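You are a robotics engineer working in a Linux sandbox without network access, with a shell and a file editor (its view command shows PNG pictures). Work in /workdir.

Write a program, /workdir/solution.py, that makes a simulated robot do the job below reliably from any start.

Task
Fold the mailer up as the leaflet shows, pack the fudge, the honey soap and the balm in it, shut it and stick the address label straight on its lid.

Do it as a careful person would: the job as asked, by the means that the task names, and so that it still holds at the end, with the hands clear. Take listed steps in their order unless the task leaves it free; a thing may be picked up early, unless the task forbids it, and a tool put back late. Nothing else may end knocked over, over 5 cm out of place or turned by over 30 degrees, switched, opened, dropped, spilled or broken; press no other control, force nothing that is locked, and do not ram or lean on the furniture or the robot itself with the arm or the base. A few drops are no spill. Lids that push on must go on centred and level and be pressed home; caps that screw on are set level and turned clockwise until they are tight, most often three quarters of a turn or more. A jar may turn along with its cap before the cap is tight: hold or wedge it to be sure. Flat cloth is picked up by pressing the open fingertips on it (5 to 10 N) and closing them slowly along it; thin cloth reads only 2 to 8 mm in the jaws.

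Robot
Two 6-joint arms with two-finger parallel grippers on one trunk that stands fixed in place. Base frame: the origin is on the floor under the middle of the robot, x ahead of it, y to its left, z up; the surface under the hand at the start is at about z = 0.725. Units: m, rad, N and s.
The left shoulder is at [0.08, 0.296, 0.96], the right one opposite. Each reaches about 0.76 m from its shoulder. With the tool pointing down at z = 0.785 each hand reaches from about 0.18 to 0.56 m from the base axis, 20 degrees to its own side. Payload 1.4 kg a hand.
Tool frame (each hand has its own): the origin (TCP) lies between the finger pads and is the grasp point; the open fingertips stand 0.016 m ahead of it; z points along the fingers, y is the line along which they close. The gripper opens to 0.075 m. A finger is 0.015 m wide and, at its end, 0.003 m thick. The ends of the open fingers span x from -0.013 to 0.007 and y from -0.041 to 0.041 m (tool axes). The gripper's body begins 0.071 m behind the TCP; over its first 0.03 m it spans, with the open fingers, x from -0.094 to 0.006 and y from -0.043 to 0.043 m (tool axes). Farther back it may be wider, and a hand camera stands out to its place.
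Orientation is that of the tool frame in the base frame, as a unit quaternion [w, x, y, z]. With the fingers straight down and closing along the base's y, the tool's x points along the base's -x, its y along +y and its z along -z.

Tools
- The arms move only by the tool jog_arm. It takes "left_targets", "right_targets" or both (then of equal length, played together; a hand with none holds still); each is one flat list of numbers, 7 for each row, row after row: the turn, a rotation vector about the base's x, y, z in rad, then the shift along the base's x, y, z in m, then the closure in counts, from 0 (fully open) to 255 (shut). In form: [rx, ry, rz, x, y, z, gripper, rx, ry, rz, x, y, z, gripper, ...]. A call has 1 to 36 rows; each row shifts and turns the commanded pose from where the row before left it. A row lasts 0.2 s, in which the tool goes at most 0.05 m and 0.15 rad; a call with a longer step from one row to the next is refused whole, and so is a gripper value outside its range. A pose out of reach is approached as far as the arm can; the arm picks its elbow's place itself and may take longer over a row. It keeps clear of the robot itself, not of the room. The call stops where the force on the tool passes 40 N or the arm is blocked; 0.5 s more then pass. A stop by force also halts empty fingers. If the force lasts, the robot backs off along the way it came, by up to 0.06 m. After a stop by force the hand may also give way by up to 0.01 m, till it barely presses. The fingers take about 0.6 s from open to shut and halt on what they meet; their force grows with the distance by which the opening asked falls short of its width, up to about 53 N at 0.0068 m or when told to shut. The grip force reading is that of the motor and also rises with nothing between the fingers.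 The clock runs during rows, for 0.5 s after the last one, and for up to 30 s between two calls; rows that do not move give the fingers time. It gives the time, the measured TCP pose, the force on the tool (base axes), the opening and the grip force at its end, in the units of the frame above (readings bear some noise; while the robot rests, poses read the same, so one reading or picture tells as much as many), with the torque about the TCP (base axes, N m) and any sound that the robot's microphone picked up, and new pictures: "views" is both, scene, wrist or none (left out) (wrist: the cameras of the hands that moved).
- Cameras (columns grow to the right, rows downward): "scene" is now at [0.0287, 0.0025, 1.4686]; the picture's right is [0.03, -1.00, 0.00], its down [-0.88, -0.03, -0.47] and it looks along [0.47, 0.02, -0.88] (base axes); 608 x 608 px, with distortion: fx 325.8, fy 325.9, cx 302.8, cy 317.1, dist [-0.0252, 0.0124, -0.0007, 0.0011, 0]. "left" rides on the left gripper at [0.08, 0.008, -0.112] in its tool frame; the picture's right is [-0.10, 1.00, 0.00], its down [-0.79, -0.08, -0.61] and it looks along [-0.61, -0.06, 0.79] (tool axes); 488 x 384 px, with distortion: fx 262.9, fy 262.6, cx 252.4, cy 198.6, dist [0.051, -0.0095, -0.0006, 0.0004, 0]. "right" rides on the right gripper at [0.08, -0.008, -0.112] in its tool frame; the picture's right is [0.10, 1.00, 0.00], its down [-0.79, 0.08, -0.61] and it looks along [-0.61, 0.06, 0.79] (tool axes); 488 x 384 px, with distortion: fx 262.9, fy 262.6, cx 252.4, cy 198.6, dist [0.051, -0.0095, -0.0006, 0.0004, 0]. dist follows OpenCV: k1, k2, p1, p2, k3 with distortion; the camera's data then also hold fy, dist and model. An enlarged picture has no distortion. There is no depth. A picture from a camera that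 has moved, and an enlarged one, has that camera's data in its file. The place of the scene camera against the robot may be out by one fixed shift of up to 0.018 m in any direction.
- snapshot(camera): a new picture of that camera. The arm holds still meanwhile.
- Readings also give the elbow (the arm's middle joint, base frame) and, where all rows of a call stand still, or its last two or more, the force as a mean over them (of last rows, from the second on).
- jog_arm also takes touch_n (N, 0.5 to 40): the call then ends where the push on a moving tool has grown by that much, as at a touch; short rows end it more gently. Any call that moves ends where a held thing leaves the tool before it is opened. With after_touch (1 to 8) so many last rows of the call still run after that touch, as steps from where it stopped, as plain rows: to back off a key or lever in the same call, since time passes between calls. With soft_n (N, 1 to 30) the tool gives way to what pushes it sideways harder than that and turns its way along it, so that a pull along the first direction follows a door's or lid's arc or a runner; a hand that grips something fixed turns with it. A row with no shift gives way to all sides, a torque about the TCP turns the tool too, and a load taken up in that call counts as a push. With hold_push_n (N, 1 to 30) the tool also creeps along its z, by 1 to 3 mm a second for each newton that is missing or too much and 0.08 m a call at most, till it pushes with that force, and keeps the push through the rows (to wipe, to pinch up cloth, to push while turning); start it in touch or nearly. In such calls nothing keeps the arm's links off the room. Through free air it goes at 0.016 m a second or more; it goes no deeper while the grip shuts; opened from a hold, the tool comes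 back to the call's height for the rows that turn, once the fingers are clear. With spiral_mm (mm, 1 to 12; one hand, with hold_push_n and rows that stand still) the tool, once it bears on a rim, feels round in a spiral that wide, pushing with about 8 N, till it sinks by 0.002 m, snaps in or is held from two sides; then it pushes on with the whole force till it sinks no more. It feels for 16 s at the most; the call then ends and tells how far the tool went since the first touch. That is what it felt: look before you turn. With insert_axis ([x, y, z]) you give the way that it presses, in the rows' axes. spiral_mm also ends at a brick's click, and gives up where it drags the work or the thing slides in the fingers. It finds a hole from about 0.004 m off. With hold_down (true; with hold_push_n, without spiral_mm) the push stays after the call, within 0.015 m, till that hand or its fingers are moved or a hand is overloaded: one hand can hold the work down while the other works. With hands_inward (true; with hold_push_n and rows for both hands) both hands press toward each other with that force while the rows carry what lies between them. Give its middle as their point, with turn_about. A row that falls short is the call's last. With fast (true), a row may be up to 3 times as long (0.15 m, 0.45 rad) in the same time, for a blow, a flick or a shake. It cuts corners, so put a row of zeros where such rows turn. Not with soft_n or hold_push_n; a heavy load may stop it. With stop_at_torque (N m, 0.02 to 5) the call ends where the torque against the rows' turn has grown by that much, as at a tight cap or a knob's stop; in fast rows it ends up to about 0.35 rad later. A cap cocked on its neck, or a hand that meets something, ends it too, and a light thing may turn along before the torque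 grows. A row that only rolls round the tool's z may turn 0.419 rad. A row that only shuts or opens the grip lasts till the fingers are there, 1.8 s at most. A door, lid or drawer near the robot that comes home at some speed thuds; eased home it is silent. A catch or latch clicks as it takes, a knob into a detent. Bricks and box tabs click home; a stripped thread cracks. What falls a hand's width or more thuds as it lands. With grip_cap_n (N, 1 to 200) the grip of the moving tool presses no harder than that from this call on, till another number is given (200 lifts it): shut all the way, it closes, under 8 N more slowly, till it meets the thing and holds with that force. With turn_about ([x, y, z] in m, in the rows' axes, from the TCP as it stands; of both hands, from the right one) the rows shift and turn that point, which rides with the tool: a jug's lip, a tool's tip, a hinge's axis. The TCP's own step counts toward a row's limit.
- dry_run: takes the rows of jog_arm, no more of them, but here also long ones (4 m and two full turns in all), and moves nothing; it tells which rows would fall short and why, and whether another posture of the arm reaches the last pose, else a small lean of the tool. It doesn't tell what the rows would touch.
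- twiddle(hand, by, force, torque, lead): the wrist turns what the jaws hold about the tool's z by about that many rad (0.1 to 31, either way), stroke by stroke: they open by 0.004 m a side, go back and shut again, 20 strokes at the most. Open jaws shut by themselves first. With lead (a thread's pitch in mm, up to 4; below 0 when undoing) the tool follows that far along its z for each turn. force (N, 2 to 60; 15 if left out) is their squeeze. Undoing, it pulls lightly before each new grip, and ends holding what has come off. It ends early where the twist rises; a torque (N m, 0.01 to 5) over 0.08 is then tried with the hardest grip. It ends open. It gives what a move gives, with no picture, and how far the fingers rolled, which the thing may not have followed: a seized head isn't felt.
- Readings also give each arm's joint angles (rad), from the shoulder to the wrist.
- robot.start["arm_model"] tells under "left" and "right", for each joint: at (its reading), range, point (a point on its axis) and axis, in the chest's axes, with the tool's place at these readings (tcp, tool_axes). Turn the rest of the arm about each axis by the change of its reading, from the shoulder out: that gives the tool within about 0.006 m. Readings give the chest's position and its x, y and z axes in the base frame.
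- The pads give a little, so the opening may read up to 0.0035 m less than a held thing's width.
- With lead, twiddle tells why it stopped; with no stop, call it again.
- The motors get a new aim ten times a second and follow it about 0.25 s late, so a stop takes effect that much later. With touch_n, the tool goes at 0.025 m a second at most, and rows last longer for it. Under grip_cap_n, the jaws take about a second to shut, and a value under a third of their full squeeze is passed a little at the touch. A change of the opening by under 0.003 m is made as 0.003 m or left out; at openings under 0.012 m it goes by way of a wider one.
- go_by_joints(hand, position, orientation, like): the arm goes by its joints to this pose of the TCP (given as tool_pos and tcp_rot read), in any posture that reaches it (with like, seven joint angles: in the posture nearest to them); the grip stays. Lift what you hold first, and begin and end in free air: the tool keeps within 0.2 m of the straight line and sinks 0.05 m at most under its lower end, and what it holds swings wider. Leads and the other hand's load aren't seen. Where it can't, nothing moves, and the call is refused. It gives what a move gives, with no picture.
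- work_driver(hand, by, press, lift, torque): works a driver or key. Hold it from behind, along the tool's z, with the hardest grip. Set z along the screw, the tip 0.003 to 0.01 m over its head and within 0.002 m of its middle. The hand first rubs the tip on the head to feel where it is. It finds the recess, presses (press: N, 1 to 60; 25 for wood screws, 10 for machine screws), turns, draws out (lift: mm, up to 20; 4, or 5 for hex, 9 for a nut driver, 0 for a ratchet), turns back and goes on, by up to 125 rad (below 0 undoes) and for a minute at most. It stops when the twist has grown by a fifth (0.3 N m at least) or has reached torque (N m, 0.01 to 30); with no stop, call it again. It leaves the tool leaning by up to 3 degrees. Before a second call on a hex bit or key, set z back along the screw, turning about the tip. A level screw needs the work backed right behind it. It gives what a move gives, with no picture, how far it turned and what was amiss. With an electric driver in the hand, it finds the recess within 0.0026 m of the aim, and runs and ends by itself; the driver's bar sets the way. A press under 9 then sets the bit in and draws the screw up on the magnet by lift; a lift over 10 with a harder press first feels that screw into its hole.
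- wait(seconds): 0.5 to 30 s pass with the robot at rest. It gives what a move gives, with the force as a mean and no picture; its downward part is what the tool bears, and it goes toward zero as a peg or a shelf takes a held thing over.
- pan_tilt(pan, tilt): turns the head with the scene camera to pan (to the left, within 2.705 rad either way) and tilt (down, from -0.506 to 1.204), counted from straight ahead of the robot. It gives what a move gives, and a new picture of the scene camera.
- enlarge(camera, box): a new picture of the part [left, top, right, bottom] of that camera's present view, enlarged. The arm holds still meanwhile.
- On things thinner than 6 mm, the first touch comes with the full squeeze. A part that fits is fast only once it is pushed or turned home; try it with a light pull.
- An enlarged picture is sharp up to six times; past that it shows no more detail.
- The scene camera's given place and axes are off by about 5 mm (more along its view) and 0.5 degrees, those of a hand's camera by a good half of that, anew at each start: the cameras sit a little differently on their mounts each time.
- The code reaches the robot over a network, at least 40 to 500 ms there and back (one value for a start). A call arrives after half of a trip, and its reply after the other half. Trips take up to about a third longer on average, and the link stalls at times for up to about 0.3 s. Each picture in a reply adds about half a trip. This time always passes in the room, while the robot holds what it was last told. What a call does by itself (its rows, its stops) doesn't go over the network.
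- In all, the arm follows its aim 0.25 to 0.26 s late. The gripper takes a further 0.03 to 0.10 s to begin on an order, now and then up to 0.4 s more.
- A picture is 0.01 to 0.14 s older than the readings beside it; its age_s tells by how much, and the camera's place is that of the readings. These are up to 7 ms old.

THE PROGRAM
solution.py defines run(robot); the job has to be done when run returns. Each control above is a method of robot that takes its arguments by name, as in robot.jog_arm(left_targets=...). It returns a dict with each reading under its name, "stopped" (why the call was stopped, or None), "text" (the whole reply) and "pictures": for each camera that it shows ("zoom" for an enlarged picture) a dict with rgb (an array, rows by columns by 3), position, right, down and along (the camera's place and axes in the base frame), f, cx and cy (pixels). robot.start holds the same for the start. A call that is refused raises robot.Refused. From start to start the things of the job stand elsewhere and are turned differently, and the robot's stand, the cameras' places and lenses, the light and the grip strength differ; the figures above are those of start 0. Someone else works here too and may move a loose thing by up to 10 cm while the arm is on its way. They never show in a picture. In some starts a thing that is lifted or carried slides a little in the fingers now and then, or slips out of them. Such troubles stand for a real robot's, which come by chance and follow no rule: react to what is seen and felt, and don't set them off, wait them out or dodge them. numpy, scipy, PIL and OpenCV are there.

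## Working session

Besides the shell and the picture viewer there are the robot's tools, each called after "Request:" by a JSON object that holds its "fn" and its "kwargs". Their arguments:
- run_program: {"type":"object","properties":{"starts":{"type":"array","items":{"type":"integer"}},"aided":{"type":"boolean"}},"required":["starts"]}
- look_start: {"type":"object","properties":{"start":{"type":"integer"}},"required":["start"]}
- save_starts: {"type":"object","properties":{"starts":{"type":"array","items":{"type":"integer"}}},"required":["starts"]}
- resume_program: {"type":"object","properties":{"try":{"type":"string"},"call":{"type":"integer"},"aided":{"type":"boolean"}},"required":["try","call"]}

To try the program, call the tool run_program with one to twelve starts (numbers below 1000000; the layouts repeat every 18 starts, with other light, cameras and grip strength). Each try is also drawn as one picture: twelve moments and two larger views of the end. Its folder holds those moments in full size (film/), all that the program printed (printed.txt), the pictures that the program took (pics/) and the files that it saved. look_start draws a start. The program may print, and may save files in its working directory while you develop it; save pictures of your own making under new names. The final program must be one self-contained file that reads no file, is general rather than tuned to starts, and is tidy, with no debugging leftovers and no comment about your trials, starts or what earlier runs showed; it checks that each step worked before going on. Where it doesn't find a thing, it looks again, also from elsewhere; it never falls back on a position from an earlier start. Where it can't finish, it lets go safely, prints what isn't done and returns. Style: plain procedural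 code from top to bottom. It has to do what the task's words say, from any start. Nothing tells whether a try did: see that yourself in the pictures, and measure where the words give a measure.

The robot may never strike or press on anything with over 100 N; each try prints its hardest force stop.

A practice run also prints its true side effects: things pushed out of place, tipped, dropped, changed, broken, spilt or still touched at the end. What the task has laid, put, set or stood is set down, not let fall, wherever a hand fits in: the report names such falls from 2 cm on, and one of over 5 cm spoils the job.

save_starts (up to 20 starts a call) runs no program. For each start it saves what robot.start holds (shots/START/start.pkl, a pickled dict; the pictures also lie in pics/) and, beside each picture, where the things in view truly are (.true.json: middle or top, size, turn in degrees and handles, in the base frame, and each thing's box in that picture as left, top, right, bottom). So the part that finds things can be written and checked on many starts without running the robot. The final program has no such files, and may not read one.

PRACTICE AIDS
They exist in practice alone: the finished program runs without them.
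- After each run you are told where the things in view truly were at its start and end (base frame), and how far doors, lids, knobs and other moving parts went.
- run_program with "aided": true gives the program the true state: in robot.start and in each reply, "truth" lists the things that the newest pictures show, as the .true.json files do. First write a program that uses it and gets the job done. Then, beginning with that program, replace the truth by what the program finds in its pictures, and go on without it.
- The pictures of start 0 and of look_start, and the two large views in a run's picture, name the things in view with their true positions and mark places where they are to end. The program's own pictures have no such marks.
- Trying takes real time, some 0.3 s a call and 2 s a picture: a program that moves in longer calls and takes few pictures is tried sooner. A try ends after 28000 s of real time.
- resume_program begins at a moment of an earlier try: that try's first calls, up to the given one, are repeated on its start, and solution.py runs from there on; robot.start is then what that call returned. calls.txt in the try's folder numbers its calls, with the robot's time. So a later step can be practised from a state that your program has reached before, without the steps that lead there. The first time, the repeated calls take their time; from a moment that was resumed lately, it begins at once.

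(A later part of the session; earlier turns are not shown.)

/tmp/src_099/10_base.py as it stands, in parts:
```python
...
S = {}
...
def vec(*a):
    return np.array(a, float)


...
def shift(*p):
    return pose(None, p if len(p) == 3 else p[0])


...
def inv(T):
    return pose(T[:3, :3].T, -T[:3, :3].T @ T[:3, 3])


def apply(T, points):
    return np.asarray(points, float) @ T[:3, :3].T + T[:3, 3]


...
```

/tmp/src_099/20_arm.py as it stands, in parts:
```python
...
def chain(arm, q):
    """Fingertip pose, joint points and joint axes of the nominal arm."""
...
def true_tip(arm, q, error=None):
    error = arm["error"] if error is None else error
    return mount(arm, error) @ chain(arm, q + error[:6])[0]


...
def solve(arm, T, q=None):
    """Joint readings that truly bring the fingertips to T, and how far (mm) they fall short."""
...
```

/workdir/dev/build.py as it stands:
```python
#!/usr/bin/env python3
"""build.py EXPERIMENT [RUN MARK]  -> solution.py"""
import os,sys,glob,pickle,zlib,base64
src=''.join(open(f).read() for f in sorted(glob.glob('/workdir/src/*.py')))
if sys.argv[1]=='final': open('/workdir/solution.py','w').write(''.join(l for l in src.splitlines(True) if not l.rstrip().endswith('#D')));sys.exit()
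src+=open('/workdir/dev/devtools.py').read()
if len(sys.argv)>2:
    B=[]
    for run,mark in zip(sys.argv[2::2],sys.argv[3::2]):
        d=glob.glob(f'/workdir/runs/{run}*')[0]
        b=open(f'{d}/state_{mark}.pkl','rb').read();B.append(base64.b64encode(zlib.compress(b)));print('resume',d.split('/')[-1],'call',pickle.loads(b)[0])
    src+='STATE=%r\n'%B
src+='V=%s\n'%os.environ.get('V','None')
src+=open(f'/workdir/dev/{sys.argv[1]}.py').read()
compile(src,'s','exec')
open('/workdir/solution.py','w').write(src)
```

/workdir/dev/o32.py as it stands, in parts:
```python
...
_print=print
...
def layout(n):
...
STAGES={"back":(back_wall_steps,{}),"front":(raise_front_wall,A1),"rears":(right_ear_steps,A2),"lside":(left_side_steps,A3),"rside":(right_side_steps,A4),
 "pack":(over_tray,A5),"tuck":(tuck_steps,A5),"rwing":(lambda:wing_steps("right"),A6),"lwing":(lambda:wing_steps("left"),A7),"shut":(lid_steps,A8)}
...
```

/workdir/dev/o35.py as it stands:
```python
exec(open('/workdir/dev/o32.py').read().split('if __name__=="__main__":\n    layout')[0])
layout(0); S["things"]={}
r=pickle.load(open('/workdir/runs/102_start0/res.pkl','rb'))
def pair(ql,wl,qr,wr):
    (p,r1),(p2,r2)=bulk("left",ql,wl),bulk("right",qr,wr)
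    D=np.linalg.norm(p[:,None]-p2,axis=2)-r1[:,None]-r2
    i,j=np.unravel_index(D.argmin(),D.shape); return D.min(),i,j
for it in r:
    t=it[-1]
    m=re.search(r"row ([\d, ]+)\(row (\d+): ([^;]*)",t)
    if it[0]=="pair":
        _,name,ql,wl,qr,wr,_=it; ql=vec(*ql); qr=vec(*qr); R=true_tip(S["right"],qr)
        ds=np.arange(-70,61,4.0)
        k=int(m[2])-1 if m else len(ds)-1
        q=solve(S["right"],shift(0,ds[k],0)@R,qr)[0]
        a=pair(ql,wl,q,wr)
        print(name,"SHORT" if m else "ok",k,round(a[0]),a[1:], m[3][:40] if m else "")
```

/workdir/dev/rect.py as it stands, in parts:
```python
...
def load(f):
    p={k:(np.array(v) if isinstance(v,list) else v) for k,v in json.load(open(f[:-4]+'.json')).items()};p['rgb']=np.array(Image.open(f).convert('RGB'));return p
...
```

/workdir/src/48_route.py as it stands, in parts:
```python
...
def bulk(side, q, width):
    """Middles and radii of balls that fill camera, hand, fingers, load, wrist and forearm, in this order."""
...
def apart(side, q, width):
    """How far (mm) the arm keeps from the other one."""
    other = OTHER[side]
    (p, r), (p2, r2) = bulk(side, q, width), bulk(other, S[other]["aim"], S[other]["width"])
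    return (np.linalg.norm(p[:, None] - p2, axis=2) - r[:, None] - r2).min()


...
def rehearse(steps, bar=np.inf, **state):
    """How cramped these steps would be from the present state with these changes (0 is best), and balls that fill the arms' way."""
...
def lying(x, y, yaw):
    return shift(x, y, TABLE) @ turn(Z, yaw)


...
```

```bash
cd /workdir && cat > dev/o37.py <<'E'
exec(open('/workdir/dev/o32.py').read().split('if __name__=="__main__":\n    layout')[0])
n,stt=pickle.load(open('/workdir/runs/100_start2/state_balm.pkl','rb'))
S.clear(); S.update(stt); S["robot"]=1
P=[]
_mime=mime
def mime(paths):
    for side,path in paths.items():
        for item in path:
            _mime({side:[item]})
            if apart(side,S[side]["aim"],S[side]["width"])<75: P.append((cur,S["left"]["aim"].round(4).tolist(),float(S["left"]["width"]),S["right"]["aim"].round(4).tolist(),float(S["right"]["width"])))
cur="tuck"; rehearse(tuck_steps,box=lying(410,53,11.2))
Q=[(p[0],p[1],p[2],p[3],w) for p in P[::2] for w in (0.,40.,75.)]
Q+=[(p[0],p[1],75.,p[3],40.) for p in P[::2]]
for cur in ("rwing","lwing","rside","rears"):
    P=[]; rehearse(STAGES[cur][0],box=lying(380,20,0),angles=STAGES[cur][1]); Q+=P[::max(1,len(P)//6)]; _print(cur,len(P))
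s=open('dev/s3.py').read()
open('dev/s3.py','w').write("Q=%r\nC=[]\n"%Q+s.split("\n",2)[2]); _print(len(Q))
E
python dev/o37.py && python dev/build.py s3
```

```text
rwing 0
lwing 0
rside 7
rears 7
34
```

Request:
{"fn": "run_program", "kwargs": {"starts": [2], "aided": true}}

```text
start 2: the program ran to its end; ended at 5 s after 35 calls; force stops 0; side effects: none; picture: runs/103_start2/film.png
truly, at the start (base frame, m): mailer middle [0.371, -0.03, 0.726], turned -70.0 degrees; fudge middle [0.318, 0.319, 0.734], turned 156.0 degrees; mailer inside top [0.375, -0.029, 0.728], turned -70.0 degrees; honey soap middle [0.419, 0.416, 0.734], turned 41.0 degrees; balm middle [0.516, 0.304, 0.734], turned -77.0 degrees; address label middle [0.325, -0.293, 0.8], turned -122.0 degrees; mailer front wall middle [0.289, -0.06, 0.726], turned to 0.0 degrees (shut 90.0, open 0.0); mailer left front ear middle [0.251, 0.048, 0.726], turned to -0.0 degrees (shut 90.0, open 0.0); mailer left inner wall middle [0.305, 0.152, 0.726], turned to 0.0 degrees (shut 90.0, open 0.0); mailer left outer wall middle [0.329, 0.087, 0.726], turned to -0.0 degrees (shut 90.0, open 0.0); mailer right front ear middle [0.329, -0.168, 0.726], turned to -0.0 degrees (shut 90.0, open 0.0); mailer left wall top middle [0.317, 0.12, 0.726], turned to 0.0 degrees (shut 90.0, open 0.0); mailer left back ear middle [0.414, 0.107, 0.726], turned to 0.0 degrees (shut 90.0, open 0.0); mailer right outer wall middle [0.414, -0.148, 0.726], turned to -0.0 degrees (shut 90.0, open 0.0); mailer back wall middle [0.454, 0.0, 0.726], turned to -0.0 degrees (shut 90.0, open 0.0); mailer right wall top middle [0.426, -0.181, 0.726], turned to 0.0 degrees (shut 90.0, open 0.0)
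truly, at the end (base frame, m): mailer middle [0.371, -0.03, 0.726], turned -70.0 degrees; fudge middle [0.318, 0.319, 0.734], turned 156.0 degrees; mailer inside top [0.375, -0.029, 0.728], turned -70.0 degrees; honey soap middle [0.419, 0.416, 0.734], turned 41.0 degrees; balm middle [0.516, 0.304, 0.734], turned -77.0 degrees; address label middle [0.325, -0.293, 0.8], turned -122.0 degrees; label feeder middle [0.359, -0.315, 0.762], turned -122.0 degrees; mailer right inner wall middle [0.437, -0.213, 0.726], turned to 0.0 degrees (shut 90.0, open 0.0); mailer right front ear middle [0.329, -0.168, 0.726], turned to -0.0 degrees (shut 90.0, open 0.0); mailer right wall top middle [0.426, -0.181, 0.726], turned to 0.0 degrees (shut 90.0, open 0.0); mailer left inner wall middle [0.305, 0.152, 0.726], turned to 0.0 degrees (shut 90.0, open 0.0); mailer right outer wall middle [0.414, -0.148, 0.726], turned to -0.0 degrees (shut 90.0, open 0.0)
truly, parts that move: mailer front wall turns from 90 (shut) to 0 (open) degrees: 0 at the start, 0 to 0 on the way, 0 at the end; mailer left front ear turns from 90 (shut) to 0 (open) degrees: -0 at the start, -0 to -0 on the way, -0 at the end; mailer left inner wall turns from 90 (shut) to 0 (open) degrees: 0 at the start, 0 to 0 on the way, 0 at the end; mailer left outer wall turns from 90 (shut) to 0 (open) degrees: -0 at the start, -0 to -0 on the way, -0 at the end; mailer right front ear turns from 90 (shut) to 0 (open) degrees: -0 at the start, -0 to -0 on the way, -0 at the end; mailer left wall top turns from 90 (shut) to 0 (open) degrees: 0 at the start, 0 to 0 on the way, 0 at the end; mailer left back ear turns from 90 (shut) to 0 (open) degrees: 0 at the start, 0 to 0 on the way, 0 at the end; mailer right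 outer wall turns from 90 (shut) to 0 (open) degrees: -0 at the start, -0 to -0 on the way, -0 at the end
```

```bash
cd /workdir && sed -i 's/102_start0/103_start2/; s/layout(0); S\["things"\]={}/n,stt=pickle.load(open("\/workdir\/runs\/100_start2\/state_balm.pkl","rb")); S.clear(); S.update(stt); S["left"]["error"]*=0; S["right"]["error"]*=0/; s/print(name,"SHORT"/_print(name,wl,wr,"SHORT"/' dev/o35.py && python dev/o35.py | sed 's/np.int64//g' | cut -c1-200
```

```text
tuck 0.0 0.0 SHORT 25 51 ((15), (12)) the arm would meet the other arm
tuck 0.0 40.0 SHORT 25 51 ((15), (12)) the arm would meet the other arm
tuck 0.0 75.0 SHORT 25 42 ((10), (22)) the arm would meet the other arm
tuck 0.0 0.0 SHORT 17 52 ((14), (12)) the arm would meet the other arm
tuck 0.0 40.0 SHORT 17 52 ((14), (12)) the arm would meet the other arm
tuck 0.0 75.0 SHORT 17 52 ((14), (12)) the arm would meet the other arm
tuck 0.0 0.0 SHORT 16 51 ((15), (12)) the arm would meet the other arm
tuck 0.0 40.0 SHORT 16 51 ((15), (12)) the arm would meet the other arm
tuck 0.0 75.0 SHORT 16 51 ((15), (12)) the arm would meet the other arm
tuck 0.0 0.0 SHORT 17 49 ((14), (12)) the arm would meet the other arm
tuck 0.0 40.0 SHORT 17 49 ((14), (12)) the arm would meet the other arm
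tuck 0.0 75.0 SHORT 17 49 ((14), (12)) the arm would meet the other arm
tuck 0.0 0.0 SHORT 16 52 ((15), (12)) the arm would meet the other arm
tuck 0.0 40.0 SHORT 16 52 ((15), (12)) the arm would meet the other arm
tuck 0.0 75.0 SHORT 16 52 ((15), (12)) the arm would meet the other arm
tuck 75.0 40.0 SHORT 25 51 ((15), (12)) the arm would meet the other arm
tuck 75.0 40.0 SHORT 17 52 ((14), (12)) the arm would meet the other arm
tuck 75.0 40.0 SHORT 16 51 ((15), (12)) the arm would meet the other arm
tuck 75.0 40.0 SHORT 17 49 ((14), (12)) the arm would meet the other arm
tuck 75.0 40.0 SHORT 16 52 ((15), (12)) the arm would meet the other arm
rside 0.0 52.880387021790725 ok 32 12 ((1), (3)) 
rside 0.0 37.45099341337891 ok 32 1 ((4), (6)) 
rside 0.0 24.007255970714365 ok 32 -4 ((4), (9)) 
rside 0.0 15.341786821112132 ok 32 -5 ((4), (9)) 
rside 0.0 15.341786821112132 ok 32 -5 ((4), (9)) 
rside 28.0 15.341786821112132 ok 32 -5 ((4), (9)) 
rside 28.0 15.341786821112132 SHORT 28 -2 ((1), (33)) the arm would meet the other arm
rears 0.0 0.0 ok 32 13 ((10), (11)) 
rears 0.0 0.0 ok 32 20 ((12), (6)) 
rears 0.0 0.0 ok 32 14 ((12), (6)) 
rears 0.0 0.0 ok 32 21 ((12), (9)) 
rears 0.0 0.0 ok 32 16 ((12), (6)) 
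rears 0.0 0.0 ok 32 17 ((12), (6)) 
rears 0.0 0.0 ok 32 21 ((12), (9)) 
```

```bash
cd /workdir && cat > dev/o38.py <<'E'
exec(open('/workdir/dev/o32.py').read().split('if __name__=="__main__":\n    layout')[0])
OK=[];SH=[]
for run,init in (("102_start0",0),("103_start2",2)):
    layout(init)
    for it in pickle.load(open(f'/workdir/runs/{run}/res.pkl','rb')):
        if it[0]!="pair": continue
        _,name,ql,wl,qr,wr,t=it; ql=vec(*ql); qr=vec(*qr); R=true_tip(S["right"],qr)
        m=re.search(r"row ([\d, ]+)\(row (\d+): ([^;]*)",t)
        if m and "other arm" not in m[3]: continue
        ds=np.arange(-70,61,4.0); k=int(m[2])-1 if m else len(ds)
        for kk in range(max(0,k-10),min(k+1,len(ds))):
            q=solve(S["right"],shift(0,ds[kk],0)@R,qr)[0]
            (p,r1),(p2,r2)=bulk("left",ql,wl),bulk("right",q,wr)
            D=np.linalg.norm(p[:,None]-p2,axis=2)-r1[:,None]-r2
            (SH if kk==k else OK).append((name,D,chain(S["left"],ql),chain(S["right"],q),p,p2))
lo=np.min([o[1] for o in OK],0)
for name,D,cl,cr,p,p2 in SH[::3]:
    E=D-lo; idx=np.dstack(np.unravel_index(np.argsort(E.ravel())[:4],E.shape))[0]
    _print(name,[(int(i),int(j),round(D[i,j]),round(lo[i,j])) for i,j in idx], "R in L", apply(inv(cl[0]),p2[12]).round(), "L14 in R",apply(inv(cr[0]),p[14]).round())
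E
python dev/o38.py | cut -c1-220
```

```text
lside [(33, 11, 26, 30), (0, 19, 72, 75), (0, 26, 74, 77), (14, 10, 16, 19)] R in L [  10.  -49. -183.] L14 in R [-140.  -16.  -72.]
lside [(35, 6, 109, 112), (35, 9, 81, 84), (34, 11, 42, 44), (35, 12, 54, 57)] R in L [ -20.  -38. -184.] L14 in R [-123.    3.  -68.]
lside [(15, 10, 38, 37), (33, 11, 33, 30), (14, 10, 22, 19), (34, 11, 49, 44)] R in L [  -7.  -55. -188.] L14 in R [-140.   -9.  -62.]
lside [(33, 25, 37, 40), (35, 6, 109, 112), (35, 9, 81, 84), (34, 11, 42, 44)] R in L [ -20.  -38. -184.] L14 in R [-123.    3.  -68.]
lside [(34, 11, 43, 44), (36, 12, 102, 104), (15, 10, 35, 37), (33, 11, 29, 30)] R in L [ -16.  -47. -189.] L14 in R [-131.   -4.  -63.]
tuck [(35, 6, 121, 112), (36, 12, 113, 104), (35, 9, 93, 84), (35, 12, 67, 57)] R in L [-120.  -55. -182.] L14 in R [-132.  119.  -40.]
tuck [(10, 29, 72, 61), (35, 11, 89, 72), (10, 27, 80, 62), (10, 26, 87, 66)] R in L [ -74.  -89. -165.] L14 in R [-166.   70.  -37.]
tuck [(35, 11, 80, 72), (10, 29, 69, 61), (10, 27, 72, 62), (10, 26, 76, 66)] R in L [ -47.  -94. -176.] L14 in R [-160.   49.  -18.]
tuck [(10, 29, 57, 61), (10, 27, 64, 62), (10, 26, 70, 66), (10, 19, 70, 58)] R in L [ -35.  -91. -160.] L14 in R [-162.   32.  -30.]
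tuck [(10, 29, 67, 61), (35, 11, 81, 72), (10, 27, 70, 62), (10, 26, 75, 66)] R in L [ -44.  -95. -174.] L14 in R [-160.   46.  -19.]
tuck [(16, 22, 82, 76), (35, 6, 121, 112), (36, 12, 113, 104), (10, 21, 67, 58)] R in L [-120.  -55. -182.] L14 in R [-132.  119.  -40.]
tuck [(10, 29, 64, 61), (10, 27, 70, 62), (10, 26, 76, 66), (10, 19, 69, 58)] R in L [ -35.  -91. -160.] L14 in R [-162.   32.  -30.]
```

```bash
cd /workdir && cat >> dev/o38.py <<'E'
A=np.array([s[1] for s in SH if s[0]=="tuck"][:15:3])
sd=A.max(0)-A.min(0)
for i,j in np.dstack(np.unravel_index(np.argsort((sd+np.maximum(0,A.mean(0)-60)*0.1).ravel())[:14],sd.shape))[0]: _print(i,j,A[:,i,j].round(),round(lo[i,j]))
for s in [s for s in SH if s[0]=="tuck"][:15:3]:
    _print("L",s[2][1][2:].round().tolist(),s[2][0][:3,3].round()); _print("R",s[3][1][2:].round().tolist(),s[3][0][:3,3].round(), s[3][2][4].round(2))
E
python dev/o38.py | tail -24| cut -c1-220
```

```text
15 12 [51. 52. 51. 51. 52.] -1
14 12 [55. 52. 54. 49. 54.] 4
14 9 [70. 76. 76. 72. 76.] 26
35 16 [90. 93. 88. 89. 88.] 72
13 9 [77. 79. 82. 74. 81.] 28
15 9 [69. 79. 77. 77. 77.] 26
34 12 [71. 80. 75. 78. 76.] 26
16 25 [86. 90. 93. 84. 92.] 61
10 23 [86. 92. 93. 85. 92.] 57
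35 11 [89. 89. 80. 84. 81.] 72
13 12 [67. 59. 64. 55. 63.] 20
10 24 [75. 74. 77. 67. 76.] 38
16 22 [ 95. 102.  99.  94.  99.] 76
7 6 [88. 87. 94. 84. 93.] 19
L [[158.0, 232.0, 1205.0], [296.0, 138.0, 1016.0], [349.0, 102.0, 961.0], [335.0, 127.0, 916.0]] [368. 139. 767.]
R [[180.0, -200.0, 1186.0], [364.0, -47.0, 1103.0], [426.0, 5.0, 1082.0], [420.0, 9.0, 1030.0]] [504.  65. 914.] [-0.5 -0.4 -0.7]
L [[158.0, 232.0, 1205.0], [296.0, 138.0, 1016.0], [349.0, 102.0, 961.0], [335.0, 127.0, 916.0]] [368. 139. 767.]
R [[159.0, -219.0, 1201.0], [318.0, -90.0, 1053.0], [383.0, -37.0, 1045.0], [385.0, -29.0, 992.0]] [488.  31. 896.] [-0.4 -0.3 -0.8]
L [[158.0, 232.0, 1205.0], [296.0, 138.0, 1016.0], [349.0, 102.0, 961.0], [335.0, 127.0, 916.0]] [368. 139. 767.]
R [[143.0, -229.0, 1208.0], [291.0, -101.0, 1050.0], [355.0, -46.0, 1042.0], [357.0, -38.0, 989.0]] [461.  21. 893.] [-0.4 -0.4 -0.8]
L [[158.0, 232.0, 1205.0], [296.0, 138.0, 1016.0], [349.0, 102.0, 961.0], [335.0, 127.0, 916.0]] [368. 139. 767.]
R [[152.0, -219.0, 1203.0], [289.0, -98.0, 1029.0], [351.0, -42.0, 1021.0], [354.0, -35.0, 969.0]] [457.  25. 873.] [-0.4 -0.4 -0.8]
L [[158.0, 232.0, 1205.0], [296.0, 138.0, 1016.0], [349.0, 102.0, 961.0], [335.0, 127.0, 916.0]] [368. 139. 767.]
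R [[144.0, -228.0, 1208.0], [290.0, -101.0, 1046.0], [353.0, -46.0, 1038.0], [356.0, -38.0, 985.0]] [460.  21. 889.] [-0.4 -0.4 -0.8]
```

```bash
cd /workdir && cat >> dev/o38.py <<'E'
_print("----")
r=bulk("left",S["left"]["at"],0)[1]
def d(s,a,b,c):
    out=[]
    for ch,other in ((s[2],s[5]),(s[3],s[4])):
        T,pts,ax=ch; z=T[:3,2]; base=apply(T,(-44,0,-183)); 
        P=base+a*ax[4]+b*np.cross(ax[4],z)+c*z
        out.append((np.linalg.norm(other[:33]-P,axis=1)-r[:33]).min())
    return min(out)
TK=[s for s in SH if s[0]=="tuck"][:15:3]; res=[]
for a,b,c in itertools.product(range(-60,61,15),range(-60,61,15),range(-30,46,15)):
    sh=[d(s,a,b,c) for s in TK]; ok=min(d(s,a,b,c) for s in OK[::3])
    res.append((round(max(sh)-ok),a,b,c,np.round(sh),round(ok)))
for x in sorted(res,key=lambda x:x[0])[:6]: _print(x)
_print(TK[0][2][2][4].round(2), apply(TK[0][2][0],(-44,0,-183)).round())
E
python dev/o38.py | tail -8| cut -c1-220
```

```text
----
(10, 60, -15, 0, array([26., 33., 32., 29., 32.]), 23)
(11, 60, -30, -15, array([38., 32., 23., 25., 23.]), 26)
(11, 60, -15, -30, array([37., 48., 37., 44., 38.]), 37)
(11, 60, -15, -15, array([29., 41., 32., 35., 32.]), 30)
(12, 45, -15, -30, array([48., 57., 47., 51., 48.]), 46)
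(13, 60, -30, -30, array([44., 44., 29., 36., 30.]), 32)
[ 0.8 -0.5  0.4] [318. 123. 947.]
```

```bash
cd /workdir && cp -r src /tmp/src_103 && cat dev/ed.py && cat src/40_blank.py | sed -n 1,114p
```

```text
"""tiny edit helper: from ed import rep"""
import glob
def rep(a, b, count=1):
    hits=[p for p in glob.glob('/workdir/src/*.py')+['/workdir/dev/devtools.py'] if a in open(p).read()]
    assert len(hits)==1, (hits, a)
    s=open(hits[0]).read()
    assert count==0 or s.count(a)==count, (s.count(a), a)
    open(hits[0],'w').write(s.replace(a,b))
def cut(a, b, new):
    """replace from a up to (not including) b"""
    hits=[p for p in glob.glob('/workdir/src/*.py')+['/workdir/dev/devtools.py'] if a in open(p).read()]
    assert len(hits)==1, (hits, a)
    s=open(hits[0]).read(); i=s.index(a); j=s.index(b,i+1) if b else len(s)
    open(hits[0],'w').write(s[:i]+new+s[j:])


# ---------------------------------------------------------------- the flat blank, and calibration against it

RIM = [  # free edges of the left half, clockwise as seen from above
    [(-118.7, 10.5), (-118.7, 90.3)],
    [(-116.9, 90.3), (-115.0, 117.8), (-101.8, 142.3), (-63.6, 142.3), (-59.8, 138.6)],
    [(-57.9, 145), (-57.9, 157)],
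    [(-53.8, 158), (-50.9, 224.0), (-42, 224.0)], [(-18, 224.0), (18, 224.0)], [(42, 224.0), (50.9, 224.0), (53.8, 158)],
    [(57.9, 157), (57.9, 145)],
    [(59.8, 138.6), (63.6, 142.3), (101.8, 142.3), (115.3, 117.8), (116.8, 95)],
    [(126.6, 99.2), (133.8, 109.6), (143.9, 119), (156, 127.8), (169.2, 136.3), (203.8, 136.3), (222.7, 83.6)],
    [(231, 77.6), (266, 77.6), (275, 75.2), (282.8, 68), (286, 60), (286, 0)],
]
SLOTS = [[(u, 84.6), (u + 24, 84.6), (u + 24, 89.4), (u, 89.4), (u, 84.6)] for u in (-42, 18)]


def edge_points(lines, spacing=3.0):
    """Points along the edges of both halves of the blank's top face, with their outward normals."""
    points, normals = [], []
    for line in lines:
        for a, b in zip(np.array(line[:-1], float), np.array(line[1:], float)):
            count = max(1, int(np.linalg.norm(b - a) / spacing))
            du, dv = unit(b - a)
            for u, v in a + np.outer((np.arange(count) + 0.5) / count, b - a):
                points += [(u, v, CARD), (u, -v, CARD)]
                normals += [(-dv, du, 0), (-dv, -du, 0)]
    return np.array(points), np.array(normals)


def find_edges(view, points, normals, tangents, reach, camera_pose=None):
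    """Looks across each model edge for the step from card to background.

    Gives the spots found, the edges' normals in the picture and which of them were found.
    """
    spots = project(view, points, camera_pose)
    along = unit(project(view, points + tangents, camera_pose) - spots + 1e-9)
    across = np.stack([-along[:, 1], along[:, 0]], 1)
    across *= np.sign(((project(view, points + normals, camera_pose) - spots) * across).sum(1))[:, None]
    s = np.arange(-reach - 2, reach + 2.01, 0.5)
    lines = spots[:, None] + across[:, None] * s[None, :, None]
    warmth = sample(view["rgb"][..., 0] - view["rgb"][..., 2], lines)
    yellow, free = sample(view["yellow"], lines), sample(unhidden(view), lines, 0)
    step, s = warmth[:, 2:-6] - warmth[:, 6:-2], s[4:-4]
    valid = step * (yellow[:, :-8] > 0.15) * (yellow[:, 8:] < 0.1) * free[:, :-8] * free[:, 8:]
    best = (np.minimum(valid, 60) * np.exp(-0.5 * (s / reach) ** 2) if reach > 6 else valid).argmax(1)
    each, inner = np.arange(len(best)), np.clip(best, 1, len(s) - 2)
    a, b, c = (step[each, inner + k] for k in (-1, 0, 1))
    offset = s[inner] + 0.5 * np.clip(0.5 * (a - c) / np.minimum(a - 2 * b + c, -1e-3), -1, 1)
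    return spots + across * offset[:, None], across, (valid[each, best] > 15) & (best == inner)


def locate_camera(view, blank, reaches=(40, 30, 20, 12, 8, 5, 3, 3)):
    """The camera's pose from the outline of the flat blank, with its weight matrix; None if it does not fit."""
    points, normals = edge_points(RIM + SLOTS)
    points, normals = apply(blank, points), normals @ blank[:3, :3].T
    tangents, T = np.cross(normals, Z), view["pose"]
    for reach in reaches:
        spots, across, found = find_edges(view, points, normals, tangents, reach, T)
        if found.sum() < 60:
            return None
        stiff = vec(55, 55, 55, 0.3, 0.3, 0.3) * reach if reach > 6 else np.full(6, 1e-3)
        for _ in range(3):
            def miss(x):
                return ((project(view, points[found], T @ twist(x)) - spots[found]) * across[found]).sum(1)
            r = miss(np.zeros(6))
            weight = 1 / np.sqrt(1 + (r / max(0.5, (reach - 2) / 4)) ** 2)
            x, H = gauss_newton(lambda x: np.r_[weight * miss(x), stiff * x], np.zeros(6), [1e-5] * 3 + [1e-2] * 3, 1)
            T = T @ twist(x)
    return (T, H) if np.mean(np.abs(r) < 1.0) > 0.75 else None


def blank_mask(us, vs):
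    half = np.array([p for line in RIM for p in line])
    outline = np.vstack([half, half[::-1] * [1, -1]])
    mask = np.zeros((len(us), len(vs)), np.float32)
    cells = np.stack([(outline[:, 1] - vs[0]) / (vs[1] - vs[0]), (outline[:, 0] - us[0]) / (us[1] - us[0])], 1)
    cv2.fillPoly(mask, [np.round(cells * 16).astype(np.int32)], 1.0, shift=4)
    return mask


def search_blank(view):
    """The flat blank's pose on the table, by trying its shape in every direction; None if it is not in sight."""
    us, vs = np.arange(-150, 316, 4.0), np.arange(-256, 257, 4.0)
    shape = 2 * blank_mask(us, vs) - 1
    card = (view["yellow"] > 0.17).astype(np.float32)
    xs = np.arange(-600, 601, 4.0)
    best = (0.0, None)
    for angle in range(-90, 91, 3):
        frame = shift(400, 0, TABLE) @ turn(Z, angle)
        score = cv2.matchTemplate(from_above(view, card, frame @ shift(0, 0, CARD), xs, xs), shape, cv2.TM_CCORR)
        i, j = np.unravel_index(score.argmax(), score.shape)
        if score[i, j] > best[0]:
            best = (score[i, j], frame @ shift(xs[i] - us[0], xs[j] - vs[0], 0))
    return best[1] if best[0] > 0.6 * (shape > 0).sum() else None


def fit_arm(side):
    """Joint offsets, mount error and camera error that explain the hand camera's views of the blank."""
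    arm = S[side]
    spread = np.r_[[0.04] * 6, [0.012] * 3, 25, 25, 6, [0.005] * 3, [2.5] * 3]
    slack = np.diag([0.002] * 3 + [0.6] * 3) ** 2
    weights = [np.linalg.inv(np.linalg.cholesky(2 * np.linalg.inv(H) + slack)) for _, _, H in arm["views"]]

    def misses(error):
        deltas = [inv(T) @ true_eye(arm, q, error) for q, T, _ in arm["views"]]
        return np.array([W @ np.r_[rotvec(D), D[:3, 3]] for W, D in zip(weights, deltas)])

    trust = np.ones((len(weights), 1))
    for _ in range(3):
        arm["error"], _ = gauss_newton(lambda e: np.r_[(trust * misses(e)).ravel(), e / spread], arm["error"], spread * 1e-3, 2)
        sizes = np.linalg.norm(misses(arm["error"]), axis=1, keepdims=True)
        trust = 1 / np.sqrt(1 + (sizes / 5) ** 2)
    return sizes.ravel()
```

```bash
cd /workdir && for n in 0 1 2 4 5 7; do echo == $n; grep -E "^   (156|152) |^T |handle|raised|\(90, 72|squeezed|freed|home" runs/100_start$n/log.txt | sed -E 's/\[[^]]*\]//g; s/(L|R) +aim F w[0-9.]+//g; s/box,-?[0-9]+,[0-9]+//' | grep -vE "^T [0-9]+ +$" | cut -c1-130 | awk 'NR<=17'; done
```

```text
== 0
T 167   B=36 F=1 Lw=29
   156  T 177   B=144 F=1 Lbe=-19 Lw=29 L=-46
T 185   Lw=29 Rbe=-12
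T 200   Lw=29
   152  T 228   B=68 F=144 Lbe=-9 Lfe=-19 L=-26 Rbe=-9 Rfe=-19
T 235   Lfe=-9 Lw=29
   handle  T 242   B=69 F=89 Lbe=-9 Lfe=-9 Lw=29 Rfe=-9
   handle  T 276   B=64 F=90 Lfe=-9 L=-26 Rbe=87 Rfe=88
   raised   T 313   F=90 Lbe=87 Lfe=88 Li=4 Lw=29 Lo=70 Lt=5 Rbe=86 Rfe=87 Ro=10
   (90, 72, 102)  T 320   B=81 F=90 Lbe=91 Lfe=90 Li=110 Lo=90 Lt=66 Rbe=86 Rfe=87 Ro=10
   squeezed  T 327   B=82 F=87 Lbe=90 Lfe=90 Li=118 Lw=29 Lo=90 Lt=62 L=-25 Rbe=86
   ('squeezed', 10)  T 328   B=82 F=87 Lbe=90 Lfe=90 Li=118 Lw=29 Lo=90 Lt=62 L=-25 Rbe=86
   freed  T 335   B=82 F=87 Lbe=90 Lfe=90 Li=107 Lw=29 Lo=90 Lt=72 L=-25 Rbe=86
   home  T 341   B=88 F=88 Lbe=90 Lfe=90 Li=85 Lw=29 Lo=90 Lt=95 L=-25 Rbe=86
   raised   T 361   F=88 Lbe=90 Lfe=90 Li=86 Lo=90 Lt=94 Rfe=87 Ri=4 Ro=67 Rt=5
   (90, 72, 102)  T 368   Lbe=90 Lfe=90 Li=86 Lo=90 Lt=94 Rbe=92 Rfe=92 Ri=102 Ro=90 Rt=71
   squeezed  T 377   B=89 F=89 Li=86 L=-25 Rbe=90 Rfe=90 Ri=99 Ro=90 Rt=82
== 1
T 157   B=35 F=1 Lw=31
   156  T 167   B=144 F=1 Lbe=-17 Lw=31 L=-42
T 175   Lw=31 Rbe=-11
T 190   Lbe=-8 Lw=31
T 205   Lbe=-8 Lw=31
   152  T 235   B=69 F=138 Lbe=-8 Lfe=-6 L=-22 Rbe=-8 Rfe=-6
T 242   Lbe=-8 Lfe=-1 Lw=31
   handle  T 248   B=69 F=90 Lbe=-8 Lfe=-1 Lw=31 Rfe=-1
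   handle  T 283   B=64 F=90 Lfe=-1 L=-22 Rbe=86 Rfe=84
   raised   T 321   F=89 Lbe=87 Lfe=88 Li=4 Lw=32 Lo=70 Lt=5 Rbe=86 Rfe=84 Ro=9
   (90, 72, 102)  T 329   B=82 F=89 Lbe=90 Lfe=90 Li=111 Lo=90 Lt=68 Rbe=86 Rfe=84 Ro=9
   squeezed  T 337   B=82 F=84 Lbe=90 Lfe=90 Li=114 Lw=32 Lo=90 Lt=66 L=-22 Rbe=86
   ('squeezed', 10)  T 338   B=82 F=84 Lbe=90 Lfe=90 Li=114 Lw=32 Lo=90 Lt=66 L=-22 Rbe=86
   freed  T 344   B=82 F=83 Lbe=90 Lfe=90 Li=100 Lw=32 Lo=90 Lt=71 L=-22 Rbe=86
   ('squeezed', 25)  T 347   B=83 F=83 Lbe=92 Lfe=92 Li=102 Lw=32 Lo=91 Lt=70 L=-22 Rbe=86
   freed  T 348   B=82 F=82 Lbe=89 Lfe=89 Li=96 Lw=32 Lo=89 Lt=75 L=-22 Rbe=86
   ('squeezed', 50)  T 351   B=82 F=82 Lbe=90 Lfe=90 Li=111 Lw=32 Lo=90 Lt=70 L=-22 Rbe=86
== 2
T 190   B=35 Lw=26
   156  T 200   B=144 Lbe=-20 Lw=26 L=-45
T 208   Lbe=-9 Lw=26
T 222   Lbe=-9 Lw=26
T 235   Lbe=-9 Lw=26
   152  T 263   B=69 F=140 Lbe=-9 Lfe=-9 L=-24 Rbe=-9 Rfe=-9
T 270   Lbe=-9 Lfe=-1 Lw=26
   handle  T 277   B=69 F=90 Lbe=-9 Lfe=-1 Lw=26 Rfe=-1
   handle  T 312   B=65 F=89 Lfe=-1 L=-24 Rbe=84 Rfe=87
   raised   T 349   F=89 Lbe=86 Lfe=88 Li=4 Lw=26 Lo=72 Lt=5 Rbe=84 Rfe=86 Ro=9
   (90, 72, 102)  T 356   B=82 F=90 Lbe=91 Lfe=90 Li=109 Lo=90 Lt=69 Rbe=84 Rfe=86 Ro=9
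   squeezed  T 363   B=82 F=84 Lbe=90 Lfe=90 Li=112 Lw=26 Lo=90 Lt=68 L=-24 Rbe=84
   ('squeezed', 10)  T 364   B=82 F=84 Lbe=90 Lfe=90 Li=112 Lw=26 Lo=90 Lt=68 L=-24 Rbe=84
   freed  T 368   B=83 F=84 Lbe=90 Lfe=90 Li=107 Lw=26 Lo=90 Lt=72 L=-24 Rbe=84
   home  T 376   B=88 F=88 Lbe=90 Lfe=90 Li=87 Lw=26 Lo=90 Lt=93 L=-24 Rbe=84
T 381   Lbe=90 Lfe=90 Li=87 Lw=26 Lo=90 Lt=92
   raised   T 395   F=88 Lbe=90 Lfe=90 Li=88 Lo=90 Lt=92 Rfe=87 Ri=4 Ro=68 Rt=5
== 4
T 161   B=37 Lw=26
   156  T 171   B=143 Lbe=-16 Lw=26 L=-44
T 179   Lbe=-6 Lw=26
T 193   Lbe=-6 Lw=26
T 208   Lbe=-6 Lw=26
   152  T 236   B=67 F=143 Lbe=-6 Lfe=-18 L=-23 Rbe=-6 Rfe=-18
T 243   Lbe=-6 Lfe=-8 Lw=26
   handle  T 250   B=67 F=89 Lbe=-6 Lfe=-8 Lw=26 Rfe=-8
   handle  T 286   B=63 F=90 Lfe=-8 L=-23 Rbe=86 Rfe=86
   raised   T 323   F=90 Lbe=88 Lfe=88 Li=4 Lw=26 Lo=70 Lt=5 Rbe=86 Rfe=86 Ro=9
   (90, 72, 102)  T 330   B=80 F=90 Lbe=91 Lfe=90 Li=114 Lo=90 Lt=58 Rbe=86 Rfe=86 Ro=9
   squeezed  T 339   B=82 F=87 Lbe=90 Lfe=90 Li=116 Lw=26 Lo=90 Lt=64 L=-23 Rbe=86
   ('squeezed', 10)  T 340   B=82 F=87 Lbe=90 Lfe=90 Li=116 Lw=26 Lo=90 Lt=64 L=-23 Rbe=86
   freed  T 347   B=88 F=88 Lbe=90 Lfe=90 Li=99 Lw=26 Lo=90 Lt=80 L=-23 Rbe=86
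   home  T 353   B=88 F=88 Lbe=90 Lfe=90 Li=86 Lw=26 Lo=90 Lt=94 L=-23 Rbe=86
T 359   Lbe=90 Lfe=90 Li=86 Lw=26 Lo=90 Lt=94
   raised   T 376   F=88 Lbe=90 Lfe=90 Li=86 Lo=90 Lt=94 Rfe=87 Ri=4 Ro=67 Rt=5
== 5
== 7
T 137   B=37 F=1 Lw=29
   156  T 147   B=144 F=1 Lbe=-18 Lw=29 L=-44
T 155   Lw=29 Rbe=-12
T 171   Lw=29
T 188   Lw=29
   152  T 216   B=68 F=141 Lbe=-8 Lfe=-12 L=-24 Rbe=-8 Rfe=-12
   handle  T 230   B=68 F=90 Lbe=-8 Lw=29
   handle  T 266   B=64 F=90 L=-24 Rbe=85 Rfe=86
   raised   T 303   F=90 Lbe=87 Lfe=88 Li=4 Lw=29 Lo=70 Lt=5 Rbe=84 Rfe=85 Ro=9
   (90, 72, 102)  T 311   B=82 F=90 Lbe=90 Lfe=90 Li=114 Lo=90 Lt=64 Rbe=84 Rfe=85 Ro=9
   squeezed  T 319   B=82 F=86 Lbe=90 Lfe=90 Li=115 Lw=29 Lo=90 Lt=64 L=-24 Rbe=84
   ('squeezed', 10)  T 320   B=82 F=86 Lbe=90 Lfe=90 Li=115 Lw=29 Lo=90 Lt=64 L=-24 Rbe=84
   freed  T 326   B=82 F=86 Lbe=90 Lfe=90 Li=110 Lw=29 Lo=90 Lt=69 L=-24 Rbe=84
   ('squeezed', 25)  T 330   B=83 F=85 Lbe=90 Lfe=90 Li=110 Lw=29 Lo=90 Lt=70 L=-24 Rbe=84
   freed  T 331   B=83 F=85 Lbe=90 Lfe=90 Li=109 Lw=29 Lo=90 Lt=70 L=-24 Rbe=84
   ('squeezed', 50)  T 334   B=82 F=85 Lbe=90 Lfe=90 Li=112 Lw=29 Lo=90 Lt=68 L=-24 Rbe=84
   freed  T 335   B=82 F=85 Lbe=90 Lfe=90 Li=109 Lw=29 Lo=90 Lt=70 L=-24 Rbe=84
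```

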